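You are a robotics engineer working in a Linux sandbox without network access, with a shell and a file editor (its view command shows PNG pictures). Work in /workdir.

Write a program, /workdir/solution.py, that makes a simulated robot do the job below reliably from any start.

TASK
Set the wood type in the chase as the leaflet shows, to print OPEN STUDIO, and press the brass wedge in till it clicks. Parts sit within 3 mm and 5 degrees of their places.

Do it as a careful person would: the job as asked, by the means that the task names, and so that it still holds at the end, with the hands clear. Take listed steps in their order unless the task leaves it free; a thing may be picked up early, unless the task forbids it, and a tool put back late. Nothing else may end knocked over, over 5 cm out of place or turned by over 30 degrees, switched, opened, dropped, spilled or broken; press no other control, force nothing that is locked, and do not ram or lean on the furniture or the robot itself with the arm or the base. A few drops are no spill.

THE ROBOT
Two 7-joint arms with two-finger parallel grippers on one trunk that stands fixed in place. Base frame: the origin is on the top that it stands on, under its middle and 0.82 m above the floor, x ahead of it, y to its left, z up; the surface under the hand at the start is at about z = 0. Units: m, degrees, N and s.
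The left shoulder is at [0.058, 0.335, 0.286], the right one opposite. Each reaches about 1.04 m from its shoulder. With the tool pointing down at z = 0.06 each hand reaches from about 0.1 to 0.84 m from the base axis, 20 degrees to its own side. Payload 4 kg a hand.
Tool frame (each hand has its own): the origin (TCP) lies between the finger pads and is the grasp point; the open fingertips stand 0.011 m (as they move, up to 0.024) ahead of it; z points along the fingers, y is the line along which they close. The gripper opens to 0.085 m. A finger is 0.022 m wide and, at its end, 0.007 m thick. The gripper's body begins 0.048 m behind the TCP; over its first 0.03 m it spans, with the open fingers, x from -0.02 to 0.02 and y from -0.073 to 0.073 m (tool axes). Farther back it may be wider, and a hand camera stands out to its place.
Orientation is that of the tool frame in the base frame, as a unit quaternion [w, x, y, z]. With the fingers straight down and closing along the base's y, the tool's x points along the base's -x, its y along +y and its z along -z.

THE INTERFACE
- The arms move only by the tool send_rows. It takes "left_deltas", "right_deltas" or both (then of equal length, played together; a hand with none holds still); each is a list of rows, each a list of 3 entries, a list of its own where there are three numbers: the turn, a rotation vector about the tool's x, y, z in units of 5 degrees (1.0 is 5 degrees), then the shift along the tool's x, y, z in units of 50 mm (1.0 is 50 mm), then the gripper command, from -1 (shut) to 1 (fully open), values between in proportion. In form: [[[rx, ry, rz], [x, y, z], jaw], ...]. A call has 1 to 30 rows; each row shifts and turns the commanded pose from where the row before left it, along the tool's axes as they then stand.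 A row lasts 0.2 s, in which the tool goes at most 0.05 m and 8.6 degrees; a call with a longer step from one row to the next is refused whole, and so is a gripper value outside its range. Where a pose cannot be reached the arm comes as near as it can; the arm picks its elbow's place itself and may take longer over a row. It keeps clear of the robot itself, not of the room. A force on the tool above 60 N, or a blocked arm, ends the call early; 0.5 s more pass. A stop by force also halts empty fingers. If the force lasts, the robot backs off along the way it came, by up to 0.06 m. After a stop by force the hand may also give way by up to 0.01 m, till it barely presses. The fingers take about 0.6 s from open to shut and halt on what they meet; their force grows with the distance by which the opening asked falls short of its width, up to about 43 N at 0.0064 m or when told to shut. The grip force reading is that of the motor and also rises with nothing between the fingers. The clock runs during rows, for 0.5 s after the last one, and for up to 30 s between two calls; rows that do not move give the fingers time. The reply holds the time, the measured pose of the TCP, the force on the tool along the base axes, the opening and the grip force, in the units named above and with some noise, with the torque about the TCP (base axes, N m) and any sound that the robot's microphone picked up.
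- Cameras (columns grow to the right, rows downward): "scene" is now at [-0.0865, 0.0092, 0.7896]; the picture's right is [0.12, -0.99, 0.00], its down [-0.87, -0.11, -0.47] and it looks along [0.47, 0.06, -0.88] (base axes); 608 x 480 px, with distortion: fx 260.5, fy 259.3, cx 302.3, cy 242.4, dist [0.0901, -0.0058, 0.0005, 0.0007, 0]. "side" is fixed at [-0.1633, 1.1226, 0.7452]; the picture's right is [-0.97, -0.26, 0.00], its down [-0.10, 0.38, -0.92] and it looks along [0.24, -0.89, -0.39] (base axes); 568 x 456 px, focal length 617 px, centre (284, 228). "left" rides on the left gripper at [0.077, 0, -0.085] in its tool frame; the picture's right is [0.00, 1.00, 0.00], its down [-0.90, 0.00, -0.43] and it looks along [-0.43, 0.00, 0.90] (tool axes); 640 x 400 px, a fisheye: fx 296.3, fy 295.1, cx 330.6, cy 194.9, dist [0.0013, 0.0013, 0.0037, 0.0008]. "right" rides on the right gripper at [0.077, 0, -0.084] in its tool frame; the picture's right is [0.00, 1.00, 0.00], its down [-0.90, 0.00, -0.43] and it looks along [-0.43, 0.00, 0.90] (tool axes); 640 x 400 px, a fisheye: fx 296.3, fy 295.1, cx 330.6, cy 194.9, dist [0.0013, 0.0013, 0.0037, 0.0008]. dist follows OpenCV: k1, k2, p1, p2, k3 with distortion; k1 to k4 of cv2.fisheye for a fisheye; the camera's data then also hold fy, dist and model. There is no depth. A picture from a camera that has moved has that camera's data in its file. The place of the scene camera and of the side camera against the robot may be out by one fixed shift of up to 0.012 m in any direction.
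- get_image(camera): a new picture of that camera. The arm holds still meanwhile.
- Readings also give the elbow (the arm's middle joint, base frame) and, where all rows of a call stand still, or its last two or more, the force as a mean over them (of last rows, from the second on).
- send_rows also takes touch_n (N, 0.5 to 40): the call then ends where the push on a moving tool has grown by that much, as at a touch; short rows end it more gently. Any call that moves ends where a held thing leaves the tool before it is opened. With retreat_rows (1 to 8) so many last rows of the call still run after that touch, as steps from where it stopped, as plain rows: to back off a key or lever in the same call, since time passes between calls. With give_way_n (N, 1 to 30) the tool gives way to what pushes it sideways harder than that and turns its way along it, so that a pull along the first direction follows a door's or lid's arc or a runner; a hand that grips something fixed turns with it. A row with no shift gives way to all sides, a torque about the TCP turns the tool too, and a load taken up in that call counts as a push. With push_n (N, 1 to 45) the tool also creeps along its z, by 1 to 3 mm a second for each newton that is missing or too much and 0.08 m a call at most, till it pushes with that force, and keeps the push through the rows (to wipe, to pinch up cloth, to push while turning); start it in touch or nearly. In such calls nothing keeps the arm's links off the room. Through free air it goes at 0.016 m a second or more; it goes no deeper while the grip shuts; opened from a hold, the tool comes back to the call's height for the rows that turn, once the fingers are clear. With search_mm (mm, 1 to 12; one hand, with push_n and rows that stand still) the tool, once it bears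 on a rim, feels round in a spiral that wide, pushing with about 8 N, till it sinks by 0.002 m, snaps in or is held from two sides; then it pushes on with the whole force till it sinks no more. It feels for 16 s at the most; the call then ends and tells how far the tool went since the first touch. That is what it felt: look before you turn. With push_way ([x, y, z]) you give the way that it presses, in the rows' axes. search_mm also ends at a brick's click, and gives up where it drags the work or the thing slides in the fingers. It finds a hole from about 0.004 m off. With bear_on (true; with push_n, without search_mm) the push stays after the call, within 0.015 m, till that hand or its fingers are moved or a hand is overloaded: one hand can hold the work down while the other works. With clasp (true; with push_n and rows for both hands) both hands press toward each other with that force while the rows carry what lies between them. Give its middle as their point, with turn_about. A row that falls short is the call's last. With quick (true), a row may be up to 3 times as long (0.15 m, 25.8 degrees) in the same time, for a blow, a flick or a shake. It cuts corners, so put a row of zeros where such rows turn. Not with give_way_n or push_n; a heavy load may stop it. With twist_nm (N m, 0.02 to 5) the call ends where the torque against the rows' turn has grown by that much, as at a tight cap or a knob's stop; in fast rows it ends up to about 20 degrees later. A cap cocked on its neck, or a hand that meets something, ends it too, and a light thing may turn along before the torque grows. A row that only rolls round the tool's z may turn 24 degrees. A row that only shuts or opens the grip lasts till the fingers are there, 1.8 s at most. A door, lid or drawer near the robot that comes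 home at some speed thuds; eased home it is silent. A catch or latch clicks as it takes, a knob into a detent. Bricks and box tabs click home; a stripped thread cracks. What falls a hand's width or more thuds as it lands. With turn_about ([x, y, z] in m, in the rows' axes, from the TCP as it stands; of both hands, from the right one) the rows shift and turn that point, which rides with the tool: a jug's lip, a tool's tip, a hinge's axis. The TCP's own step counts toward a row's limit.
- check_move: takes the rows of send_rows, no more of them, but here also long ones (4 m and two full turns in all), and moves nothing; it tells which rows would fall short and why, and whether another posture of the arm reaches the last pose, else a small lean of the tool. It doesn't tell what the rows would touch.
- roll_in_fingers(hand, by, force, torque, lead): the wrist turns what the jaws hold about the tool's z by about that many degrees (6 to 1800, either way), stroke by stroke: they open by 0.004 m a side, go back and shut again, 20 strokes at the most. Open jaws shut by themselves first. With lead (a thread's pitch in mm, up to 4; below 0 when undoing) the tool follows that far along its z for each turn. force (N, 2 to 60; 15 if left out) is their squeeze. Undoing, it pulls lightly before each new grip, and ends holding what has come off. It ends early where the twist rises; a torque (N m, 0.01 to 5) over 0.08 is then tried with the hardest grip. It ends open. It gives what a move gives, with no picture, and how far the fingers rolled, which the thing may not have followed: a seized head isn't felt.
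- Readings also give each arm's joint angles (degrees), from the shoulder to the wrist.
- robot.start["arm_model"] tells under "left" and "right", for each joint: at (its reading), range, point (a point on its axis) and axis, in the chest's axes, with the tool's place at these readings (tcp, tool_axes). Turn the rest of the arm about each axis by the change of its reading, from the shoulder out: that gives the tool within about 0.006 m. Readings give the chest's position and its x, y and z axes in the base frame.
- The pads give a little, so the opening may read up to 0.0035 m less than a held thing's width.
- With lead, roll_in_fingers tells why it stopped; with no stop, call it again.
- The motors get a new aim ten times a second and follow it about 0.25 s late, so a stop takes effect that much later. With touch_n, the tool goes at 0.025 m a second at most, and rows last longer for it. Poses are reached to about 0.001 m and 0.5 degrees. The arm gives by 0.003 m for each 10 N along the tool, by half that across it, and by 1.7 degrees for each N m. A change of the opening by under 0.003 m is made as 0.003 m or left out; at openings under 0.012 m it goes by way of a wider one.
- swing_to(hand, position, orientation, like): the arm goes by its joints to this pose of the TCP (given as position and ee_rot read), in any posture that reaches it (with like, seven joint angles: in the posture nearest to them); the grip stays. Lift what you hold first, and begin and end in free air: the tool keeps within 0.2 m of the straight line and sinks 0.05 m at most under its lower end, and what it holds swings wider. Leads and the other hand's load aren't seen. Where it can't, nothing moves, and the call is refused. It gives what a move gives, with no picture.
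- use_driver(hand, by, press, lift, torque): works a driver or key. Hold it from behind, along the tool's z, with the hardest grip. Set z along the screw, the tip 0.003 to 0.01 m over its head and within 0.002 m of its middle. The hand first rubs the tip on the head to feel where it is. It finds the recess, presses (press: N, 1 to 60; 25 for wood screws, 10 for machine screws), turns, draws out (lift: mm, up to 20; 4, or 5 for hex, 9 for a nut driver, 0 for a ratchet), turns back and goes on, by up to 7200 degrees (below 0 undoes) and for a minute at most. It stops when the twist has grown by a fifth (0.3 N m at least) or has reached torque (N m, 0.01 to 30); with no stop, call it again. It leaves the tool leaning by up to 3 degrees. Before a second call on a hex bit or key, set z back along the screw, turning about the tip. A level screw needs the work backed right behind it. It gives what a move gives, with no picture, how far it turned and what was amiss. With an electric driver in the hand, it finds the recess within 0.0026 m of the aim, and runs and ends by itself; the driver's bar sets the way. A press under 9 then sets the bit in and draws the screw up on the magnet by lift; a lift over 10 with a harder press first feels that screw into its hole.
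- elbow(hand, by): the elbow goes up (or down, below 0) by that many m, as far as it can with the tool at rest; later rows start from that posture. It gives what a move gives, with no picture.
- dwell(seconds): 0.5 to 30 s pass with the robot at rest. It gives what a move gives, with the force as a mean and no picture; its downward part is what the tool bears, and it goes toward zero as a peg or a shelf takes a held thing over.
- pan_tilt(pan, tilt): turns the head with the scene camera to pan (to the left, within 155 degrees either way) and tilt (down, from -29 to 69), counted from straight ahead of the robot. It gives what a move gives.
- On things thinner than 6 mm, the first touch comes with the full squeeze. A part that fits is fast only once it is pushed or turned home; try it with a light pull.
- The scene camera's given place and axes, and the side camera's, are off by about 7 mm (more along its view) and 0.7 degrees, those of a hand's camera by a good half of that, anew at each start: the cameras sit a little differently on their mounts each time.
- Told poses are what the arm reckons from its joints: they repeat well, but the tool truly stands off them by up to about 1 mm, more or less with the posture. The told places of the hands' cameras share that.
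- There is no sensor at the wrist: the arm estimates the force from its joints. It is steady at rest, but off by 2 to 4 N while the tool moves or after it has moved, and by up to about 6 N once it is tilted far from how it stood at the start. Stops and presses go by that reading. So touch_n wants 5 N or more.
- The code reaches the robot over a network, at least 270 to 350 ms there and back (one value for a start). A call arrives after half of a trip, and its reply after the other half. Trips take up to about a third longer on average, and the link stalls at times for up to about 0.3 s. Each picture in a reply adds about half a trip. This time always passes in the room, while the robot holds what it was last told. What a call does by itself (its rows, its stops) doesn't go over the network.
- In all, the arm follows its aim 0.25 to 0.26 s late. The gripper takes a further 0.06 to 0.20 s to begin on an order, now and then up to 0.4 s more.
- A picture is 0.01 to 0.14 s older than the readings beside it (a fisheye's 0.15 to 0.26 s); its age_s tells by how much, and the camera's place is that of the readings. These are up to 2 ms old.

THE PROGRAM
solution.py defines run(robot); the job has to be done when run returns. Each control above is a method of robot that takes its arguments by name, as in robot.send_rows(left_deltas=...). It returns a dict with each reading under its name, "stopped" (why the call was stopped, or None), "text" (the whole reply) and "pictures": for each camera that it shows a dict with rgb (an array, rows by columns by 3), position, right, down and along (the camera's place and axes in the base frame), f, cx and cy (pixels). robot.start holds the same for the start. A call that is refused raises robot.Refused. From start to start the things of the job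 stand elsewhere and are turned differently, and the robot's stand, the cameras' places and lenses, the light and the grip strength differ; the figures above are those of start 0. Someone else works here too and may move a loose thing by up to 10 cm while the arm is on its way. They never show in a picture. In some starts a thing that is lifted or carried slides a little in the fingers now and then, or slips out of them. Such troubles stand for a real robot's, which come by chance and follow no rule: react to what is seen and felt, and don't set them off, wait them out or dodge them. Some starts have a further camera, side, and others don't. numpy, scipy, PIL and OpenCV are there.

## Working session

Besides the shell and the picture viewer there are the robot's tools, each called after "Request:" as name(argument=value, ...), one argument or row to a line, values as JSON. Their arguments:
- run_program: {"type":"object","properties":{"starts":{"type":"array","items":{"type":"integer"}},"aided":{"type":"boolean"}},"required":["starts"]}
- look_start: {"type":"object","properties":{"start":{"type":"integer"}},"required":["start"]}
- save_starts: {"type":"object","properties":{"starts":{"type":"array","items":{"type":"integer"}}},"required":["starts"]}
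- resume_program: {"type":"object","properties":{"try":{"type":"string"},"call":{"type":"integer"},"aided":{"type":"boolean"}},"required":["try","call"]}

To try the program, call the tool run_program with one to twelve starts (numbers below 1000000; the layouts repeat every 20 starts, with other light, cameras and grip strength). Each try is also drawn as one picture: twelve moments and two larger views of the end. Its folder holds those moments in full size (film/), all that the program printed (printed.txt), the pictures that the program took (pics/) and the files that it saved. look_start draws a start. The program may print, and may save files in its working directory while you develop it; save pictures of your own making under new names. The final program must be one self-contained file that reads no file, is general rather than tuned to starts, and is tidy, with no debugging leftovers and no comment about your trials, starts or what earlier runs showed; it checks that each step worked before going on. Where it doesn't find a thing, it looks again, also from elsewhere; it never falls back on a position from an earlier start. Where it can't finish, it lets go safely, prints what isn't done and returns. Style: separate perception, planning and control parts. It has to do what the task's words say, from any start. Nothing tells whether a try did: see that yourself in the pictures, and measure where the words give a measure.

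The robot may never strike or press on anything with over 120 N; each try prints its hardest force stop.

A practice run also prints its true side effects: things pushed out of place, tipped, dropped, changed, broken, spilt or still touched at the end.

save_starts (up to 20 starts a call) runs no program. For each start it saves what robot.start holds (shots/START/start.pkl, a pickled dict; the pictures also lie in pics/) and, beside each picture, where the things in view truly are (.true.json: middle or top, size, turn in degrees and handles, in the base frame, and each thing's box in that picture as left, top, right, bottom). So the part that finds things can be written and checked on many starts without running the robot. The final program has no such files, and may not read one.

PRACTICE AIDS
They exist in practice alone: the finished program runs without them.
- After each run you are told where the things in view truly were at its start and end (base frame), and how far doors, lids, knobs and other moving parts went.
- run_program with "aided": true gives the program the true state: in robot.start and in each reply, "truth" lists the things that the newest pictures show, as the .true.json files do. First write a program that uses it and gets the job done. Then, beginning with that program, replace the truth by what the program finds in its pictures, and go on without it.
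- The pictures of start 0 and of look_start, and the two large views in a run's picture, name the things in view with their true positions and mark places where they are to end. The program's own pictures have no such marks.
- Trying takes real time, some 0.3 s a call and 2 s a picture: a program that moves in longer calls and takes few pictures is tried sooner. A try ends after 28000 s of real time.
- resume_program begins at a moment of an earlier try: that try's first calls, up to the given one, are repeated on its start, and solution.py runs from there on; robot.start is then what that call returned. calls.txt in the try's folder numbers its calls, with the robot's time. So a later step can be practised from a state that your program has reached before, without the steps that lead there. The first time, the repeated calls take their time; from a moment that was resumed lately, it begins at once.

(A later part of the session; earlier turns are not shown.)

Request:
run_program(
  starts=[42,43,45,47,48,49],
  aided=true,
)

```text
start 42: the program ran to its end; ended at 1525 s after 776 calls; force stops 0; side effects: none; picture: runs/030_start42/film.png
truly, at the start (base frame, m): type chase middle [0.281, 0.081, 0.034], turned -88.0 degrees; letter o block middle [0.273, 0.301, 0.038], turned -88.0 degrees; letter p block middle [0.34, 0.434, 0.038], turned -88.0 degrees; letter e block middle [0.204, 0.234, 0.038], turned -88.0 degrees; letter n block middle [0.271, 0.366, 0.038], turned -88.0 degrees; letter s block middle [0.197, 0.428, 0.038], turned -88.0 degrees; letter t block middle [0.348, 0.239, 0.038], turned -88.0 degrees; letter u block middle [0.343, 0.369, 0.038], turned -88.0 degrees; letter d block middle [0.199, 0.363, 0.038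], turned -88.0 degrees; letter i block middle [0.276, 0.236, 0.038], turned -88.0 degrees; letter o block middle [0.201, 0.298, 0.038], turned -88.0 degrees; end spacer middle [0.358, -0.091, 0.036], turned -88.0 degrees; spacing strip middle [0.286, -0.179, 0.036], turned -88.0 degrees; locking wedge middle [0.221, -0.181, 0.037], turned -88.0 degrees; filbert brush middle [0.648, 0.353, 0.144], turned 126.0 degrees; medium bottle pump middle [0.66, 0.485, 0.163], slid to -0.0 (shut 0.0, open 0.014)
truly, at the end (base frame, m): type chase middle [0.281, 0.081, 0.034], turned -88.0 degrees; letter o block middle [0.323, 0.015, 0.042], turned -88.0 degrees; letter p block middle [0.321, 0.045, 0.042], turned -88.0 degrees; letter e block middle [0.32, 0.075, 0.042], turned -88.0 degrees; letter n block middle [0.318, 0.105, 0.042], turned -88.0 degrees; letter s block middle [0.197, 0.428, 0.038], turned -88.0 degrees; letter t block middle [0.346, 0.239, 0.038], turned -88.0 degrees; letter u block middle [0.343, 0.369, 0.038], turned -88.0 degrees; letter d block middle [0.199, 0.363, 0.038], turned -88.0 degrees; letter i block middle [0.274, 0.241, 0.038], turned -75.0 degrees; letter o block middle [0.201, 0.298, 0.038], turned -88.0 degrees; end spacer middle [0.285, 0.217, 0.048], turned -51.0 degrees; spacing strip middle [0.286, -0.179, 0.036], turned -88.0 degrees; locking wedge middle [0.221, -0.181, 0.037], turned -88.0 degrees; paint tube middle [0.238, 0.592, 0.011], turned 91.0 degrees; tube cap middle [0.238, 0.521, 0.021], turned 91.0 degrees
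truly, parts that move: medium bottle pump slides from 0 (shut) to 14 (open) mm: -0 at the start, -0 to -0 on the way, -0 at the end
another try: injected drop
O has slipped out of the fingers
moving O to a better place
another try: the fingers met something beside O
moving O to a better place
O is set
P is set
E is set
moving N to a better place
N is set
another try: injected drop
spacer has slipped out of the fingers
spacer lies tilted by 90 degrees
moving spacer to a better place
another try: the fingers met something beside spacer
spacer lies tilted by 90 degrees
moving spacer to a better place
another try: the fingers met something beside spacer
spacer lies tilted by 90 degrees
moving spacer to a better place
another try: the fingers met something beside spacer
spacer lies tilted by 90 degrees
moving spacer to a better place
another try: the fingers met something beside spacer
spacer lies tilted by 90 degrees
moving spacer to a better place
another try: the fingers met something beside spacer
spacer lies tilted by 90 degrees
moving spacer to a better place
another try: the fingers met something beside spacer
spacer lies tilted by 90 degrees
moving spacer to a better place
another try: the fingers met something beside spacer
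spacer lies tilted by 90 degrees
moving spacer to a better place
another try: the fingers met something beside spacer
spacer lies tilted by 90 degrees
moving spacer to a better place
another try: the fingers met something beside spacer
spacer lies tilted by 90 degrees
moving spacer to a better place
another try: the fingers met something beside spacer
spacer lies tilted by 90 degrees
moving spacer to a better place
another try: the fingers met something beside spacer
spacer lies tilted by 90 degrees
not done, because spacer would not go into its place; still to be set: spacer, strip, S, T, U, D, I, O, wedge

start 43: the program ran to its end; ended at 1150 s after 589 calls; force stops 0; side effects: none; picture: runs/030_start43/film.png
truly, at the start (base frame, m): type chase middle [0.298, -0.072, 0.034], turned -87.0 degrees; letter o block middle [0.288, 0.148, 0.038], turned -87.0 degrees; letter p block middle [0.354, 0.281, 0.038], turned -87.0 degrees; letter e block middle [0.219, 0.08, 0.038], turned -87.0 degrees; letter n block middle [0.285, 0.213, 0.038], turned -87.0 degrees; letter s block middle [0.211, 0.275, 0.038], turned -87.0 degrees; letter t block middle [0.363, 0.086, 0.038], turned -87.0 degrees; letter u block middle [0.357, 0.216, 0.038], turned -87.0 degrees; letter d block middle [0.213, 0.21, 0.038], turned -87.0 degrees; letter i block middle [0.291, 0.083, 0.038], turned -87.0 degrees; letter o block middle [0.216, 0.145, 0.038], turned -87.0 degrees; end spacer middle [0.376, -0.243, 0.036], turned -87.0 degrees; spacing strip middle [0.304, -0.332, 0.036], turned -87.0 degrees; locking wedge middle [0.239, -0.334, 0.037], turned -87.0 degrees; type setting leaflet middle [0.542, -0.21, 0.143], turned -85.0 degrees; letter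 l block middle [0.36, 0.151, 0.038], turned -87.0 degrees
truly, at the end (base frame, m): type chase middle [0.288, 0.028, 0.034], turned -100.0 degrees; letter o block middle [0.314, -0.046, 0.042], turned -100.0 degrees; letter p block middle [0.32, -0.016, 0.042], turned -100.0 degrees; letter e block middle [0.325, 0.013, 0.042], turned -100.0 degrees; letter n block middle [0.33, 0.043, 0.042], turned -100.0 degrees; letter s block middle [0.211, 0.275, 0.038], turned -87.0 degrees; letter t block middle [0.382, 0.141, 0.038], turned -100.0 degrees; letter u block middle [0.357, 0.216, 0.038], turned -87.0 degrees; letter d block middle [0.213, 0.21, 0.038], turned -87.0 degrees; letter i block middle [0.301, 0.148, 0.038], turned -100.0 degrees; letter o block middle [0.216, 0.169, 0.038], turned -86.0 degrees; end spacer middle [0.337, 0.08, 0.04], turned -100.0 degrees; spacing strip middle [0.407, 0.08, 0.037], turned -165.0 degrees; locking wedge middle [0.239, -0.334, 0.037], turned -87.0 degrees; sponge middle [0.273, -0.525, 0.018]; paint tube middle [0.238, 0.442, 0.011], turned 91.0 degrees
O is set
another try: injected drop
P has slipped out of the fingers
P lies tilted by 90 degrees
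moving P to a better place
P lies tilted by 90 degrees
moving P to a better place
P is set
E is set
N is set
another try: injected drop
spacer has slipped out of the fingers
spacer lies tilted by 2 degrees
moving spacer to a better place
another try: injected drop
spacer has slipped out of the fingers
spacer lies tilted by 15 degrees
moving spacer to a better place
spacer is set
another try: injected drop
strip has slipped out of the fingers
strip lies tilted by 90 degrees
moving strip to a better place
another try: strip met something on the board
strip lies tilted by 90 degrees
moving strip to a better place
strip lies tilted by 0 degrees
moving strip to a better place
another try: the fingers missed strip
strip lies tilted by 16 degrees
not done, because strip can't be taken up as it lies; still to be set: strip, S, T, U, D, I, O, wedge

start 45: the program ran to its end; ended at 1743 s after 970 calls; force stops 0; side effects: none; picture: runs/030_start45/film.png
truly, at the start (base frame, m): type chase middle [0.28, 0.088, 0.034], turned -92.0 degrees; letter o block middle [0.287, 0.308, 0.038], turned -92.0 degrees; letter p block middle [0.363, 0.435, 0.038], turned -92.0 degrees; letter e block middle [0.213, 0.245, 0.038], turned -92.0 degrees; letter n block middle [0.289, 0.373, 0.038], turned -92.0 degrees; letter s block middle [0.219, 0.44, 0.038], turned -92.0 degrees; letter t block middle [0.357, 0.24, 0.038], turned -92.0 degrees; letter u block middle [0.361, 0.37, 0.038], turned -92.0 degrees; letter d block middle [0.217, 0.375, 0.038], turned -92.0 degrees; letter i block middle [0.285, 0.243, 0.038], turned -92.0 degrees; letter o block middle [0.215, 0.31, 0.038], turned -92.0 degrees; end spacer middle [0.344, -0.089, 0.036],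 turned -92.0 degrees; spacing strip middle [0.266, -0.172, 0.036], turned -92.0 degrees; locking wedge middle [0.201, -0.17, 0.037], turned -92.0 degrees; type setting leaflet middle [0.534, -0.006, 0.143], turned -91.0 degrees; medium bottle pump middle [0.66, 0.485, 0.163], slid to -0.0 (shut 0.0, open 0.014)
truly, at the end (base frame, m): type chase middle [0.28, 0.088, 0.034], turned -92.0 degrees; letter o block middle [0.317, 0.018, 0.042], turned -92.0 degrees; letter p block middle [0.318, 0.048, 0.042], turned -92.0 degrees; letter e block middle [0.319, 0.078, 0.042], turned -92.0 degrees; letter n block middle [0.32, 0.108, 0.042], turned -92.0 degrees; letter s block middle [0.26, 0.02, 0.042], turned 88.0 degrees; letter t block middle [0.261, 0.05, 0.042], turned -92.0 degrees; letter u block middle [0.262, 0.08, 0.042], turned -92.0 degrees; letter d block middle [0.264, 0.11, 0.042], turned -92.0 degrees; letter i block middle [0.264, 0.133, 0.042], turned -91.0 degrees; letter o block middle [0.265, 0.156, 0.042], turned -92.0 degrees; end spacer middle [0.321, 0.146, 0.04], turned -92.0 degrees; spacing strip middle [0.291, 0.087, 0.04], turned -92.0 degrees; locking wedge middle [0.231, 0.089, 0.042], turned -92.0 degrees; paint tube middle [0.238, 0.592, 0.011], turned 91.0 degrees; tube cap middle [0.238, 0.521, 0.021], turned 91.0 degrees
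truly, parts that move: medium bottle pump slides from 0 (shut) to 14 (open) mm: -0 at the start, -0 to -0 on the way, -0 at the end; hair dryer power switch turns from 0 (shut) to 50 (open) degrees: -0 at the start, -0 to -0 on the way, -0 at the end
O is set
P is set
another try: injected drop
E has slipped out of the fingers
E is set
moving N to a better place
N is set
spacer is set
another try: injected drop
strip has slipped out of the fingers
strip lies tilted by 11 degrees
moving strip to a better place
another try: injected drop
strip has slipped out of the fingers
strip lies tilted by 8 degrees
moving strip to a better place
strip is set
moving S to a better place
another try: injected drop
S has slipped out of the fingers
S lies tilted by 30 degrees
moving S to a better place
S is set
another try: injected drop
T has slipped out of the fingers
T lies tilted by 159 degrees
moving T to a better place
T lies tilted by 90 degrees
moving T to a better place
another try: T slipped in the fingers
T has slipped out of the fingers
T lies tilted by 180 degrees
moving T to a better place
T lies tilted by 90 degrees
moving T to a better place
T is set
moving U to a better place
U is set
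moving D to a better place
D is set
another try: I is not where it was
I is set
O is set
OPEN STUDIO is set and the wedge has clicked home

start 47: the program ran to its end; ended at 1418 s after 764 calls; force stops 0; side effects: none; picture: runs/030_start47/film.png
truly, at the start (base frame, m): type chase middle [0.27, 0.052, 0.034], turned -90.0 degrees; letter o block middle [0.27, 0.272, 0.038], turned -90.0 degrees; letter p block middle [0.342, 0.402, 0.038], turned -90.0 degrees; letter e block middle [0.198, 0.207, 0.038], turned -90.0 degrees; letter n block middle [0.27, 0.337, 0.038], turned -90.0 degrees; letter s block middle [0.198, 0.402, 0.038], turned -90.0 degrees; letter t block middle [0.342, 0.207, 0.038], turned -90.0 degrees; letter u block middle [0.342, 0.337, 0.038], turned -90.0 degrees; letter d block middle [0.198, 0.337, 0.038], turned -90.0 degrees; letter i block middle [0.27, 0.207, 0.038], turned -90.0 degrees; letter o block middle [0.198, 0.272, 0.038], turned -90.0 degrees; end spacer middle [0.34, -0.123, 0.036], turned -90.0 degrees; spacing strip middle [0.265, -0.208, 0.036], turned -90.0 degrees; locking wedge middle [0.2, -0.208, 0.037], turned -90.0 degrees; filbert brush middle [0.598, 0.303, 0.144], turned 126.0 degrees; type setting leaflet middle [0.482, -0.133, 0.143], turned -94.0 degrees
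truly, at the end (base frame, m): type chase middle [0.27, 0.052, 0.034], turned -90.0 degrees; letter o block middle [0.309, -0.016, 0.042], turned -90.0 degrees; letter p block middle [0.309, 0.014, 0.042], turned -90.0 degrees; letter e block middle [0.309, 0.044, 0.042], turned -90.0 degrees; letter n block middle [0.309, 0.074, 0.042], turned -90.0 degrees; letter s block middle [0.253, -0.016, 0.042], turned 90.0 degrees; letter t block middle [0.253, 0.014, 0.042], turned -90.0 degrees; letter u block middle [0.253, 0.044, 0.042], turned -90.0 degrees; letter d block middle [0.253, 0.074, 0.042], turned -90.0 degrees; letter i block middle [0.253, 0.096, 0.042], turned -90.0 degrees; letter o block middle [0.253, 0.119, 0.042], turned -90.0 degrees; end spacer middle [0.309, 0.112, 0.04], turned -90.0 degrees; spacing strip middle [0.281, 0.052, 0.04], turned -90.0 degrees; locking wedge middle [0.221, 0.051, 0.042], turned -90.0 degrees; paint tube middle [0.188, 0.542, 0.011], turned 91.0 degrees; paint tube middle [0.236, 0.542, 0.011], turned 91.0 degrees
truly, parts that move: hair dryer power switch turns from 0 (shut) to 50 (open) degrees: -0 at the start, -0 to -0 on the way, -0 at the end
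O is set
another try: injected drop
P has slipped out of the fingers
another try: injected drop
P has slipped out of the fingers
P is set
E is set
another try: injected drop
N has slipped out of the fingers
N lies tilted by 90 degrees
moving N to a better place
N is set
spacer is set
strip is set
moving S to a better place
another try: injected drop
S has slipped out of the fingers
S lies tilted by 90 degrees
moving S to a better place
S is set
another try: T met something on its way into the chase
T has slipped out of the fingers
another try: injected drop
T has slipped out of the fingers
T lies tilted by 0 degrees
moving T to a better place
T is set
U is set
D is set
I is set
O is set
OPEN STUDIO is set and the wedge has clicked home

start 48: the program ran to its end; ended at 2294 s after 1180 calls; force stops 0; side effects: none; picture: runs/030_start48/film.png
truly, at the start (base frame, m): type chase middle [0.255, 0.131, 0.034], turned -92.0 degrees; letter o block middle [0.264, 0.351, 0.038], turned -92.0 degrees; letter p block middle [0.34, 0.478, 0.038], turned -92.0 degrees; letter e block middle [0.189, 0.289, 0.038], turned -92.0 degrees; letter n block middle [0.266, 0.416, 0.038], turned -92.0 degrees; letter s block middle [0.197, 0.484, 0.038], turned -92.0 degrees; letter t block middle [0.333, 0.283, 0.038], turned -92.0 degrees; letter u block middle [0.338, 0.413, 0.038], turned -92.0 degrees; letter d block middle [0.194, 0.419, 0.038], turned -92.0 degrees; letter i block middle [0.261, 0.286, 0.038], turned -92.0 degrees; letter o block middle [0.192, 0.354, 0.038], turned -92.0 degrees; end spacer middle [0.319, -0.046, 0.036], turned -92.0 degrees; spacing strip middle [0.24, -0.128, 0.036], turned -92.0 degrees; locking wedge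 middle [0.176, -0.126, 0.037], turned -92.0 degrees; medium bottle pump middle [0.61, 0.535, 0.163], slid to -0.0 (shut 0.0, open 0.014); type setting leaflet middle [0.488, 0.039, 0.143], turned -94.0 degrees
truly, at the end (base frame, m): type chase middle [0.255, 0.131, 0.034], turned -92.0 degrees; letter o block middle [0.292, 0.062, 0.042], turned 88.0 degrees; letter p block middle [0.292, 0.092, 0.042], turned -92.0 degrees; letter e block middle [0.294, 0.122, 0.042], turned -92.0 degrees; letter n block middle [0.295, 0.152, 0.042], turned -92.0 degrees; letter s block middle [0.25, -0.014, 0.041], turned -103.0 degrees; letter t block middle [0.333, 0.283, 0.038], turned -92.0 degrees; letter u block middle [0.338, 0.413, 0.038], turned -92.0 degrees; letter d block middle [0.194, 0.419, 0.038], turned -92.0 degrees; letter i block middle [0.261, 0.286, 0.038], turned -92.0 degrees; letter o block middle [0.192, 0.354, 0.038], turned -92.0 degrees; end spacer middle [0.296, 0.189, 0.04], turned -92.0 degrees; spacing strip middle [0.266, 0.131, 0.04], turned -92.0 degrees; locking wedge middle [0.176, -0.126, 0.037], turned -92.0 degrees; tube cap middle [0.188, 0.571, 0.021], turned 91.0 degrees; tube cap middle [0.236, 0.571, 0.021], turned 91.0 degrees
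truly, parts that move: medium bottle pump slides from 0 (shut) to 14 (open) mm: -0 at the start, -0 to -0 on the way, -0 at the end; hair dryer power switch turns from 0 (shut) to 50 (open) degrees: -0 at the start, -0 to -0 on the way, -0 at the end
moving O to a better place
another try: injected drop
O has slipped out of the fingers
O lies tilted by 90 degrees
moving O to a better place
O is set
another try: injected drop
P has slipped out of the fingers
P is set
E is set
moving N to a better place
another try: injected drop
N has slipped out of the fingers
N lies tilted by 180 degrees
moving N to a better place
N lies tilted by 90 degrees
moving N to a better place
moving N to a better place
N is set
spacer is set
strip is set
moving S to a better place
another try: injected drop
S has slipped out of the fingers
S lies tilted by 180 degrees
moving S to a better place
S lies tilted by 90 degrees
moving S to a better place
S lies tilted by 90 degrees
moving S to a better place
S lies tilted by 90 degrees
moving S to a better place
S lies tilted by 90 degrees
moving S to a better place
S lies tilted by 90 degrees
moving S to a better place
S lies tilted by 90 degrees
moving S to a better place
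S lies tilted by 90 degrees
moving S to a better place
S lies tilted by 90 degrees
moving S to a better place
S lies tilted by 90 degrees
moving S to a better place
S lies tilted by 90 degrees
moving S to a better place
S lies tilted by 90 degrees
moving S to a better place
S lies tilted by 90 degrees
moving S to a better place
S lies tilted by 90 degrees
moving S to a better place
S lies tilted by 90 degrees
moving S to a better place
S lies tilted by 90 degrees
moving S to a better place
S lies tilted by 90 degrees
moving S to a better place
S lies tilted by 90 degrees
moving S to a better place
S lies tilted by 90 degrees
moving S to a better place
S lies tilted by 90 degrees
moving S to a better place
S lies tilted by 90 degrees
moving S to a better place
S lies tilted by 90 degrees
not done, because S would not go into its place; still to be set: S, T, U, D, I, O, wedge

start 49: the program ran to its end; ended at 1811 s after 1009 calls; force stops 0; side effects: none; picture: runs/030_start49/film.png
truly, at the start (base frame, m): type chase middle [0.252, 0.097, 0.034], turned -92.0 degrees; letter o block middle [0.259, 0.317, 0.038], turned -92.0 degrees; letter p block middle [0.336, 0.444, 0.038], turned -92.0 degrees; letter e block middle [0.185, 0.254, 0.038], turned -92.0 degrees; letter n block middle [0.261, 0.382, 0.038], turned -92.0 degrees; letter s block middle [0.192, 0.449, 0.038], turned -92.0 degrees; letter t block middle [0.329, 0.249, 0.038], turned -92.0 degrees; letter u block middle [0.333, 0.379, 0.038], turned -92.0 degrees; letter d block middle [0.189, 0.384, 0.038], turned -92.0 degrees; letter i block middle [0.257, 0.252, 0.038], turned -92.0 degrees; letter o block middle [0.187, 0.319, 0.038], turned -92.0 degrees;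 end spacer middle [0.316, -0.08, 0.036], turned -92.0 degrees; spacing strip middle [0.238, -0.163, 0.036], turned -92.0 degrees; locking wedge middle [0.173, -0.161, 0.037], turned -92.0 degrees; washing beaker middle [0.556, 0.665, 0.11], turned -90.0 degrees; medium bottle pump middle [0.61, 0.485, 0.163], slid to -0.0 (shut 0.0, open 0.014)
truly, at the end (base frame, m): type chase middle [0.252, 0.096, 0.034], turned -92.0 degrees; letter o block middle [0.289, 0.027, 0.042], turned -92.0 degrees; letter p block middle [0.29, 0.057, 0.042], turned -92.0 degrees; letter e block middle [0.291, 0.087, 0.042], turned -92.0 degrees; letter n block middle [0.292, 0.117, 0.042], turned 88.0 degrees; letter s block middle [0.233, 0.029, 0.042], turned -92.0 degrees; letter t block middle [0.233, 0.059, 0.042], turned -92.0 degrees; letter u block middle [0.235, 0.089, 0.042], turned -92.0 degrees; letter d block middle [0.235, 0.119, 0.042], turned -92.0 degrees; letter i block middle [0.236, 0.141, 0.042], turned -92.0 degrees; letter o block middle [0.237, 0.163, 0.042], turned -92.0 degrees; end spacer middle [0.293, 0.155, 0.04], turned -92.0 degrees; spacing strip middle [0.263, 0.096, 0.04], turned -92.0 degrees; locking wedge middle [0.204, 0.098, 0.042], turned -92.0 degrees; paint tube middle [0.188, 0.592, 0.011], turned 91.0 degrees; paint tube middle [0.236, 0.592, 0.011], turned 91.0 degrees
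truly, parts that move: medium bottle pump slides from 0 (shut) to 14 (open) mm: -0 at the start, -0 to -0 on the way, -0 at the end; hair dryer power switch turns from 0 (shut) to 50 (open) degrees: -0 at the start, -0 to -0 on the way, -0 at the end
another try: injected drop
O has slipped out of the fingers
O lies tilted by 180 degrees
moving O to a better place
O lies tilted by 90 degrees
moving O to a better place
O is set
another try: injected drop
P has slipped out of the fingers
P lies tilted by 90 degrees
moving P to a better place
moving P to a better place
P is set
E is set
moving N to a better place
another try: injected drop
N has slipped out of the fingers
another try: injected drop
N has slipped out of the fingers
another try: injected drop
N has slipped out of the fingers
N lies tilted by 180 degrees
moving N to a better place
N lies tilted by 90 degrees
moving N to a better place
N is set
spacer is set
strip is set
moving S to a better place
S is set
T is set
U is set
moving D to a better place
D is set
I is set
moving O to a better place
O is set
OPEN STUDIO is set and the wedge has clicked home
```

```bash
cd /workdir/runs; echo == 42; grep -n "INJECT spacer" 030_start42/debug.txt; awk '/INJECT spacer/{f=1} f' 030_start42/debug.txt | grep "^box\|^plan\|^##\|touch_n\|^relief" | cut -c1-190 | head -24; echo == 48; awk '/INJECT S/{f=1} f' 030_start48/debug.txt | grep "^box\|^plan\|^## S\|^relief" | cut -c1-160 | head -36
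```

```text
== 42
444:## INJECT spacer 20
## INJECT spacer 20
## another try: injected drop
## spacer has slipped out of the fingers
box 3 [284.4 216.6  48. ] 0.63 0.66
relief [(90, 0), (90, 0), (90, 0), (90, 0)]
box 4 [286.9 216.8  48. ] 0.66 0.67
relief [(90, 0), (90, 0), (90, 0), (90, 0)]
## spacer lies tilted by 90 degrees
plan left 3.7491179781728614 [-0. -0.] [-0.  0.] 90 [289. -55.  48.]
## moving spacer to a better place
move 569.7 l [286.8, 216.9, 72.4] e[-0.1, 0.1, 10.7] F[0.0, 0.2, 4.3] w33.3 {'touch_n': 7} stopped in row 10 (left hand): the force on the tool changed by as much as was asked; the commanded
## another try: the fingers met something beside spacer
box 3 [286.8 217.3  48. ] 0.65 0.65
relief [(90, 0), (90, 0), (90, 0), (90, 0)]
box 4 [286.4 217.   48. ] 0.7 0.71
relief [(90, 0), (90, 0), (90, 0), (90, 0)]
## spacer lies tilted by 90 degrees
plan left 3.7636411326321686 [-0.  0.] [-0.  0.] 90 [290. -74.  48.]
## moving spacer to a better place
move 657.7 l [286.3, 216.2, 72.3] e[-0.1, -0.8, 10.6] F[-0.8, 0.1, 4.5] w33.6 {'touch_n': 7} stopped in row 10 (left hand): the force on the tool changed by as much as was asked; the command
## another try: the fingers met something beside spacer
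box 3 [287.  217.4  48. ] 0.62 0.62
relief [(90, 0), (90, 0), (90, 0), (90, 0)]
box 4 [286.7 217.5  48. ] 0.69 0.69
== 48
## S has slipped out of the fingers
box 3 [217.9 -33.1  39. ] 0.78 0.79
relief [(0, -515), (0, -515), (180, 0), (180, 0)]
box 4 [217.4 -33.   39. ] 0.73 0.74
relief [(0, -755), (0, -755), (180, 0), (180, 0)]
## S lies tilted by 180 degrees
plan right 19.830830988621784 [-38.   0.] [52. -0.] 90 [326. -28.  41.]
plan left 30.769169011378253 [-38.   0.] [52. -0.] 90 [289.  -4.  41.]
plan right 19.830830988621784 [-38.   0.] [52. -0.] 90 [251.  -3.  41.]
box 4 [251.6 -12.8  41. ] 0.7 0.69
relief [(90, 205), (90, 205), (90, 16), (90, 16)]
## S lies tilted by 90 degrees
plan left 19.148655017639697 [-38.  -0.] [52. -0.] 0 [288. -15.  26.]
plan left 19.148655017639697 [-38.  -0.] [52. -0.] 0 [251. -14.  26.]
plan left 19.148655017639697 [-38.  -0.] [52. -0.] 0 [250. -29.  26.]
plan left 0.1486550176397038 [ 0. -0.] [-0.  0.] 90 [176.  -0.  41.]
box 4 [176.3 -10.3  41. ] 0.68 0.7
relief [(90, 215), (90, 215), (90, 15), (90, 15)]
## S lies tilted by 90 degrees
plan left 19.118639690212245 [-38.   0.] [52.  0.] 0 [288. -15.  26.]
plan left 19.118639690212245 [-38.   0.] [52.  0.] 0 [251. -14.  26.]
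plan left 19.118639690212245 [-38.   0.] [52.  0.] 0 [250. -29.  26.]
plan left 0.11863969021224544 [-0.  0.] [-0.  0.] 90 [251.  -3.  41.]
box 4 [251.6 -13.1  41. ] 0.7 0.71
relief [(90, 13), (90, 13), (90, 169), (90, 169)]
## S lies tilted by 90 degrees
plan left 19.165018046928747 [-38.   0.] [52.  0.] 0 [288. -15.  26.]
plan left 19.165018046928747 [-38.   0.] [52.  0.] 0 [251. -14.  26.]
plan left 19.165018046928747 [-38.   0.] [52.  0.] 0 [250. -29.  26.]
plan left 0.16501804692873945 [-0.  0.] [-0.  0.] 90 [176.  -0.  41.]
box 4 [175.8 -10.2  41. ] 0.71 0.7
relief [(90, 188), (90, 188), (90, 11), (90, 11)]
## S lies tilted by 90 degrees
plan left 19.124762303696325 [-38.   0.] [52.  0.] 0 [288. -15.  26.]
plan left 19.124762303696325 [-38.   0.] [52.  0.] 0 [251. -14.  26.]
plan left 19.124762303696325 [-38.   0.] [52.  0.] 0 [250. -29.  26.]
```

```bash
cd /workdir/runs; echo == 43; awk '/INJECT strip/{f=1} f' 030_start43/debug.txt | grep -v "^hit\|^refit\|^check" | sed 's/ J\[.*//' | cut -c1-170 | head -70
```

```text
== 43
## INJECT strip 0
## another try: injected drop
move 843.6 r [302.6, -299.4, 127.6] e[0.1, -0.2, 0.6] F[-1.9, 1.1, 1.5] w0.0   
## strip has slipped out of the fingers
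move 846.7 r [289.1, -293.2, 210.1] e[0.1, -0.1, 0.1] F[0.1, 1.6, -0.5] w85.3   
move 849.6 r [294.5, -289.4, 219.0] e[0.0, 0.2, 1.0] F[-1.2, 1.0, -0.3] w85.3   
move 851.8 r [294.5, -289.2, 218.9] e[0.0, 0.4, 0.9] F[-0.4, 1.0, 0.3] w85.3 elbow -0.043  
move 854.1 r [302.4, -284.6, 230.4] e[-0.2, -0.2, 0.4] F[-1.3, 0.3, 0.9] w85.3   
move 857.4 r [302.2, -284.6, 230.3] e[-0.3, -0.1, 0.1] F[0.6, -0.1, 2.7] w85.3 elbow -0.047  
move 860.5 r [316.1, -293.0, 210.4] e[-0.1, 0.1, 0.4] F[-0.5, 1.8, 3.1] w85.3   
box 3 [ 281.5 -300.2   34. ] 0.68 0.68
relief [(90, 0), (90, 0), (90, 0), (90, 0)]
move 879.8 r [282.5, -218.5, 150.0] e[0.1, 0.3, 0.0] F[1.1, 0.4, 0.4] w85.3   
move 883.0 r [291.9, -289.9, 150.2] e[-0.2, -0.3, 0.2] F[0.0, 1.2, 1.5] w85.3   
move 886.8 r [276.3, -289.8, 149.6] e[0.1, -0.1, -0.4] F[1.0, 0.8, 1.8] w85.3   
move 889.0 r [276.4, -289.8, 149.7] e[0.2, -0.1, -0.3] F[0.5, 0.4, 1.6] w85.3 elbow 0.069  
move 890.7 r [271.4, -289.0, 150.2] e[0.5, 0.6, 0.2] F[0.9, 1.1, -0.1] w85.3   
move 893.8 r [280.2, -218.9, 149.9] e[-0.4, -0.1, -0.1] F[0.0, 0.4, 0.8] w85.3   
box 4 [ 281.8 -299.9   34. ] 0.77 0.77
relief [(90, 0), (90, 0), (90, 0), (90, 0)]
## strip lies tilted by 90 degrees
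plan right 19.2472623495079 [-38.   0.] [52. -0.] 90 [289. 127. 109.]
## moving strip to a better place
move 908.0 r [280.8, -279.4, 126.8] e[0.3, 0.3, -0.2] F[1.3, 2.4, 1.0] w64.5   
move 909.5 r [279.7, -280.5, 107.0] e[-0.8, -0.8, 0.1] F[-0.3, 2.3, 2.5] w33.2   
move 912.6 r [281.2, -279.7, 58.8] e[0.7, 0.0, -0.1] F[1.8, 2.9, 1.7] w33.2 {'touch_n': 7}  
move 914.1 r [280.4, -279.6, 58.8] e[-0.1, 0.1, -0.1] F[1.7, 2.3, 1.5] w18.9   
move 915.9 r [280.6, -279.7, 126.3] e[0.1, 0.0, -0.7] F[0.9, 1.8, -0.1] w18.9   
move 918.6 r [272.2, -81.9, 127.2] e[-0.3, -0.2, -0.7] F[-1.4, 0.0, 0.5] w18.9   
move 920.8 r [272.7, -82.2, 127.1] e[0.2, -0.5, -0.8] F[-0.8, 0.1, 0.3] w18.9 elbow -0.039  
move 923.5 r [264.8, 112.7, 130.5] e[0.4, -3.6, 1.8] F[-1.5, -7.1, 6.6] w19.5   
move 925.1 r [264.5, 117.8, 176.4] e[0.1, 1.5, -0.3] F[1.5, -0.4, -0.8] w19.1   
move 927.9 r [264.6, 117.3, 141.0] e[0.2, 1.0, 12.8] F[-1.3, 0.7, 1.0] w19.1 {'touch_n': 7} stopped in row 9 (right hand): the force on the tool changed by as much as was
## another try: strip met something on the board
move 928.9 r [264.8, 117.4, 141.1] e[0.2, 0.1, 0.1] F[-1.2, 0.8, 0.9] w19.1   
move 933.4 r [279.1, -279.7, 141.3] e[-1.4, 0.0, 0.3] F[0.5, 2.9, 0.5] w19.1   
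move 934.9 r [279.4, -279.3, 107.3] e[-1.1, 0.4, 0.4] F[-1.1, 3.8, 2.3] w19.1   
move 937.7 r [279.3, -278.5, 58.9] e[-1.2, 1.2, 0.5] F[0.6, 1.4, 1.0] w18.9 {'touch_n': 7}  
move 939.2 r [279.4, -278.7, 58.9] e[-1.1, 1.0, 0.5] F[0.7, 1.2, 1.2] w32.8   
move 941.3 r [279.8, -279.3, 103.0] e[-0.7, 0.4, 0.6] F[0.3, 2.4, -1.5] w32.8   
move 945.5 r [264.0, 133.2, 221.1] e[-0.6, 0.9, 1.1] F[-0.8, 0.9, 0.5] w85.3   
move 951.9 r [265.2, -104.0, 214.8] e[-0.2, -0.1, 0.4] F[0.2, 3.4, -0.6] w85.3   
move 954.2 r [265.6, -104.0, 214.5] e[0.2, -0.1, 0.1] F[-0.8, 1.1, 0.0] w85.3 elbow 0.076  
move 956.4 r [265.3, -273.1, 209.4] e[-0.9, -0.1, -0.6] F[1.6, 2.9, 2.3] w85.3   
move 960.5 r [279.7, -263.9, 229.8] e[-0.1, 0.4, -0.2] F[-1.6, 3.2, 0.4] w85.3   
move 964.1 r [279.6, -263.9, 229.7] e[-0.1, 0.2, -0.2] F[-1.2, 2.9, 1.1] w85.3 elbow -0.055  
move 967.2 r [293.5, -273.3, 209.5] e[0.1, -0.3, -0.5] F[0.0, 3.1, 1.4] w85.3   
box 3 [ 279.9 -299.5   34. ] 0.7 0.7
relief [(90, 0), (90, 0), (90, 0), (90, 0)]
move 990.4 r [293.5, -273.1, 209.4] e[0.1, 0.0, -0.3] F[0.7, 2.1, 0.8] w85.3 elbow -0.041  
move 992.2 r [280.4, -218.0, 149.6] e[-0.4, 0.1, -0.4] F[1.7, 1.6, 2.0] w85.3   
move 995.5 r [290.6, -289.1, 149.6] e[0.1, -0.2, -0.4] F[1.3, 3.0, 1.4] w85.3   
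move 999.1 r [290.6, -289.1, 149.3] e[0.1, -0.1, -0.5] F[0.3, 1.4, 1.9] w85.3 elbow 0.057  
move 1002.7 r [269.6, -288.6, 149.8] e[0.3, 0.3, -0.2] F[1.2, 1.5, 1.1] w85.3   
move 1005.7 r [269.7, -288.7, 149.9] e[0.3, 0.1, 0.0] F[0.7, 2.0, 1.2] w85.3 elbow 0.053  
move 1008.0 r [279.1, -217.9, 149.4] e[0.1, 0.2, -0.6] F[0.2, -0.2, 2.5] w85.3   
box 4 [ 279.9 -299.    34. ] 0.77 0.77
relief [(90, 0), (90, 0), (90, 0), (90, 0)]
## strip lies tilted by 90 degrees
plan right 19.24787448004207 [-38.   0.] [52. -0.] 90 [290.  97. 109.]
## moving strip to a better place
move 1023.5 r [278.1, -278.8, 127.3] e[-0.6, -0.0, 0.3] F[-1.0, 2.1, 1.5] w64.5   
move 1025.0 r [278.5, -279.0, 106.7] e[-0.2, -0.2, -0.2] F[-0.4, 2.6, 2.5] w33.2   
move 1027.8 r [279.1, -279.2, 58.4] e[0.4, -0.4, -0.5] F[2.8, 2.7, 2.9] w33.2 {'touch_n': 7}  
move 1029.3 r [279.1, -279.2, 58.6] e[0.4, -0.4, -0.3] F[2.7, 2.5, 3.0] w18.9   
move 1031.2 r [278.6, -279.3, 126.5] e[-0.1, -0.5, -0.5] F[0.8, 2.7, 1.1] w18.9   
move 1033.8 r [271.8, -95.8, 127.6] e[-0.4, 0.4, -0.3] F[0.5, 0.5, 1.1] w18.9   
move 1036.0 r [272.1, -96.1, 127.5] e[-0.1, 0.1, -0.4] F[0.2, 0.9, 1.5] w18.9 elbow -0.039  
move 1038.8 r [264.9, 86.5, 129.7] e[-0.8, 0.1, 1.0] F[-0.7, 0.6, 3.9] w19.1   
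move 1040.4 r [266.5, 86.2, 175.4] e[0.8, -0.2, -1.3] F[0.0, 2.2, -1.8] w19.1   
```

```bash
cd /workdir/runs; awk '/INJECT S/{f=1} f' 030_start48/debug.txt | grep "^plan\|^uneasy\|^check" | cut -c1-230 | sed -n 8,28p; cat ../dev/t25.py | head -40
```

```text
plan right 19.830830988621784 [-38.   0.] [52. -0.] 90 [326. -28.  41.]
uneasy right
plan left 30.769169011378253 [-38.   0.] [52. -0.] 90 [289.  -4.  41.]
plan right 19.830830988621784 [-38.   0.] [52. -0.] 90 [251.  -3.  41.]
check right every row is in reach
uneasy right
check left every row is in reach
check left every row is in reach
check left every row is in reach
check left every row is in reach
plan left 19.148655017639697 [-38.  -0.] [52. -0.] 0 [288. -15.  26.]
plan left 19.148655017639697 [-38.  -0.] [52. -0.] 0 [251. -14.  26.]
uneasy left
plan left 19.148655017639697 [-38.  -0.] [52. -0.] 0 [250. -29.  26.]
uneasy left
plan left 0.1486550176397038 [ 0. -0.] [-0.  0.] 90 [176.  -0.  41.]
check left every row is in reach
check left every row is in reach
check left every row is in reach
check left every row is in reach
check left every row is in reach
from t_common import *
import re
class J(Typesetter):
    def __init__(s,w): s.world=w; s.slots=lay_out()
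class A(Arm):
    astray=False
    def __init__(s,st,hand):
        s.hand=hand; s.reading=st; m,c=st['arm_model'][hand],np.array(st['chest position']); s.reach,s.linkage=Reach(m,c),Linkage(hand,m,c,s.angles,s.tool)
        s.aim=upright(hand,*PARKING[hand]); s.q=s.linkage.follow(np.array(POSTURES[hand][-1])*DEG,s.aim)
for n in map(int,sys.argv[1:]):
    st=pickle.load(open(f'/workdir/shots/{n}/start.pkl','rb')); T=[t for f in glob.glob(f'/workdir/shots/{n}/pics/*.true.json') for t in json.load(open(f))['things'] if t['name']=='type chase'][0]
    w=World(); w.move_chase(shift(*T['centre'][:2],BOARD_TOP)@turn(z=T['yaw']*DEG)); w.board=w.chase.pose; j=J(w); out=f"{n} {T['centre'][:2]} "
    for hand in ('right','left'):
        a=A(st,hand); out+=' '+hand+' '
        for slot in j.slots:
            j.neighbour_edge=lambda s: s.x+s.shape.size[0]/2
            stops=j.setting_stops(slot,hand,w.board@shift(-SIDE[hand]*(0.25 if slot.alone else 0.145),0))
            if not a.reach.allows(*stops,*map(lifted,stops)): out+='-'; continue
            q=a.q
            for k,(s,g) in enumerate(zip([a.aim,*stops],stops)):
                way,q=a.plan(q,s,g)
                if q is None: break
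            out+='+' if q is not None else str(k)
    print(out,flush=True)
```

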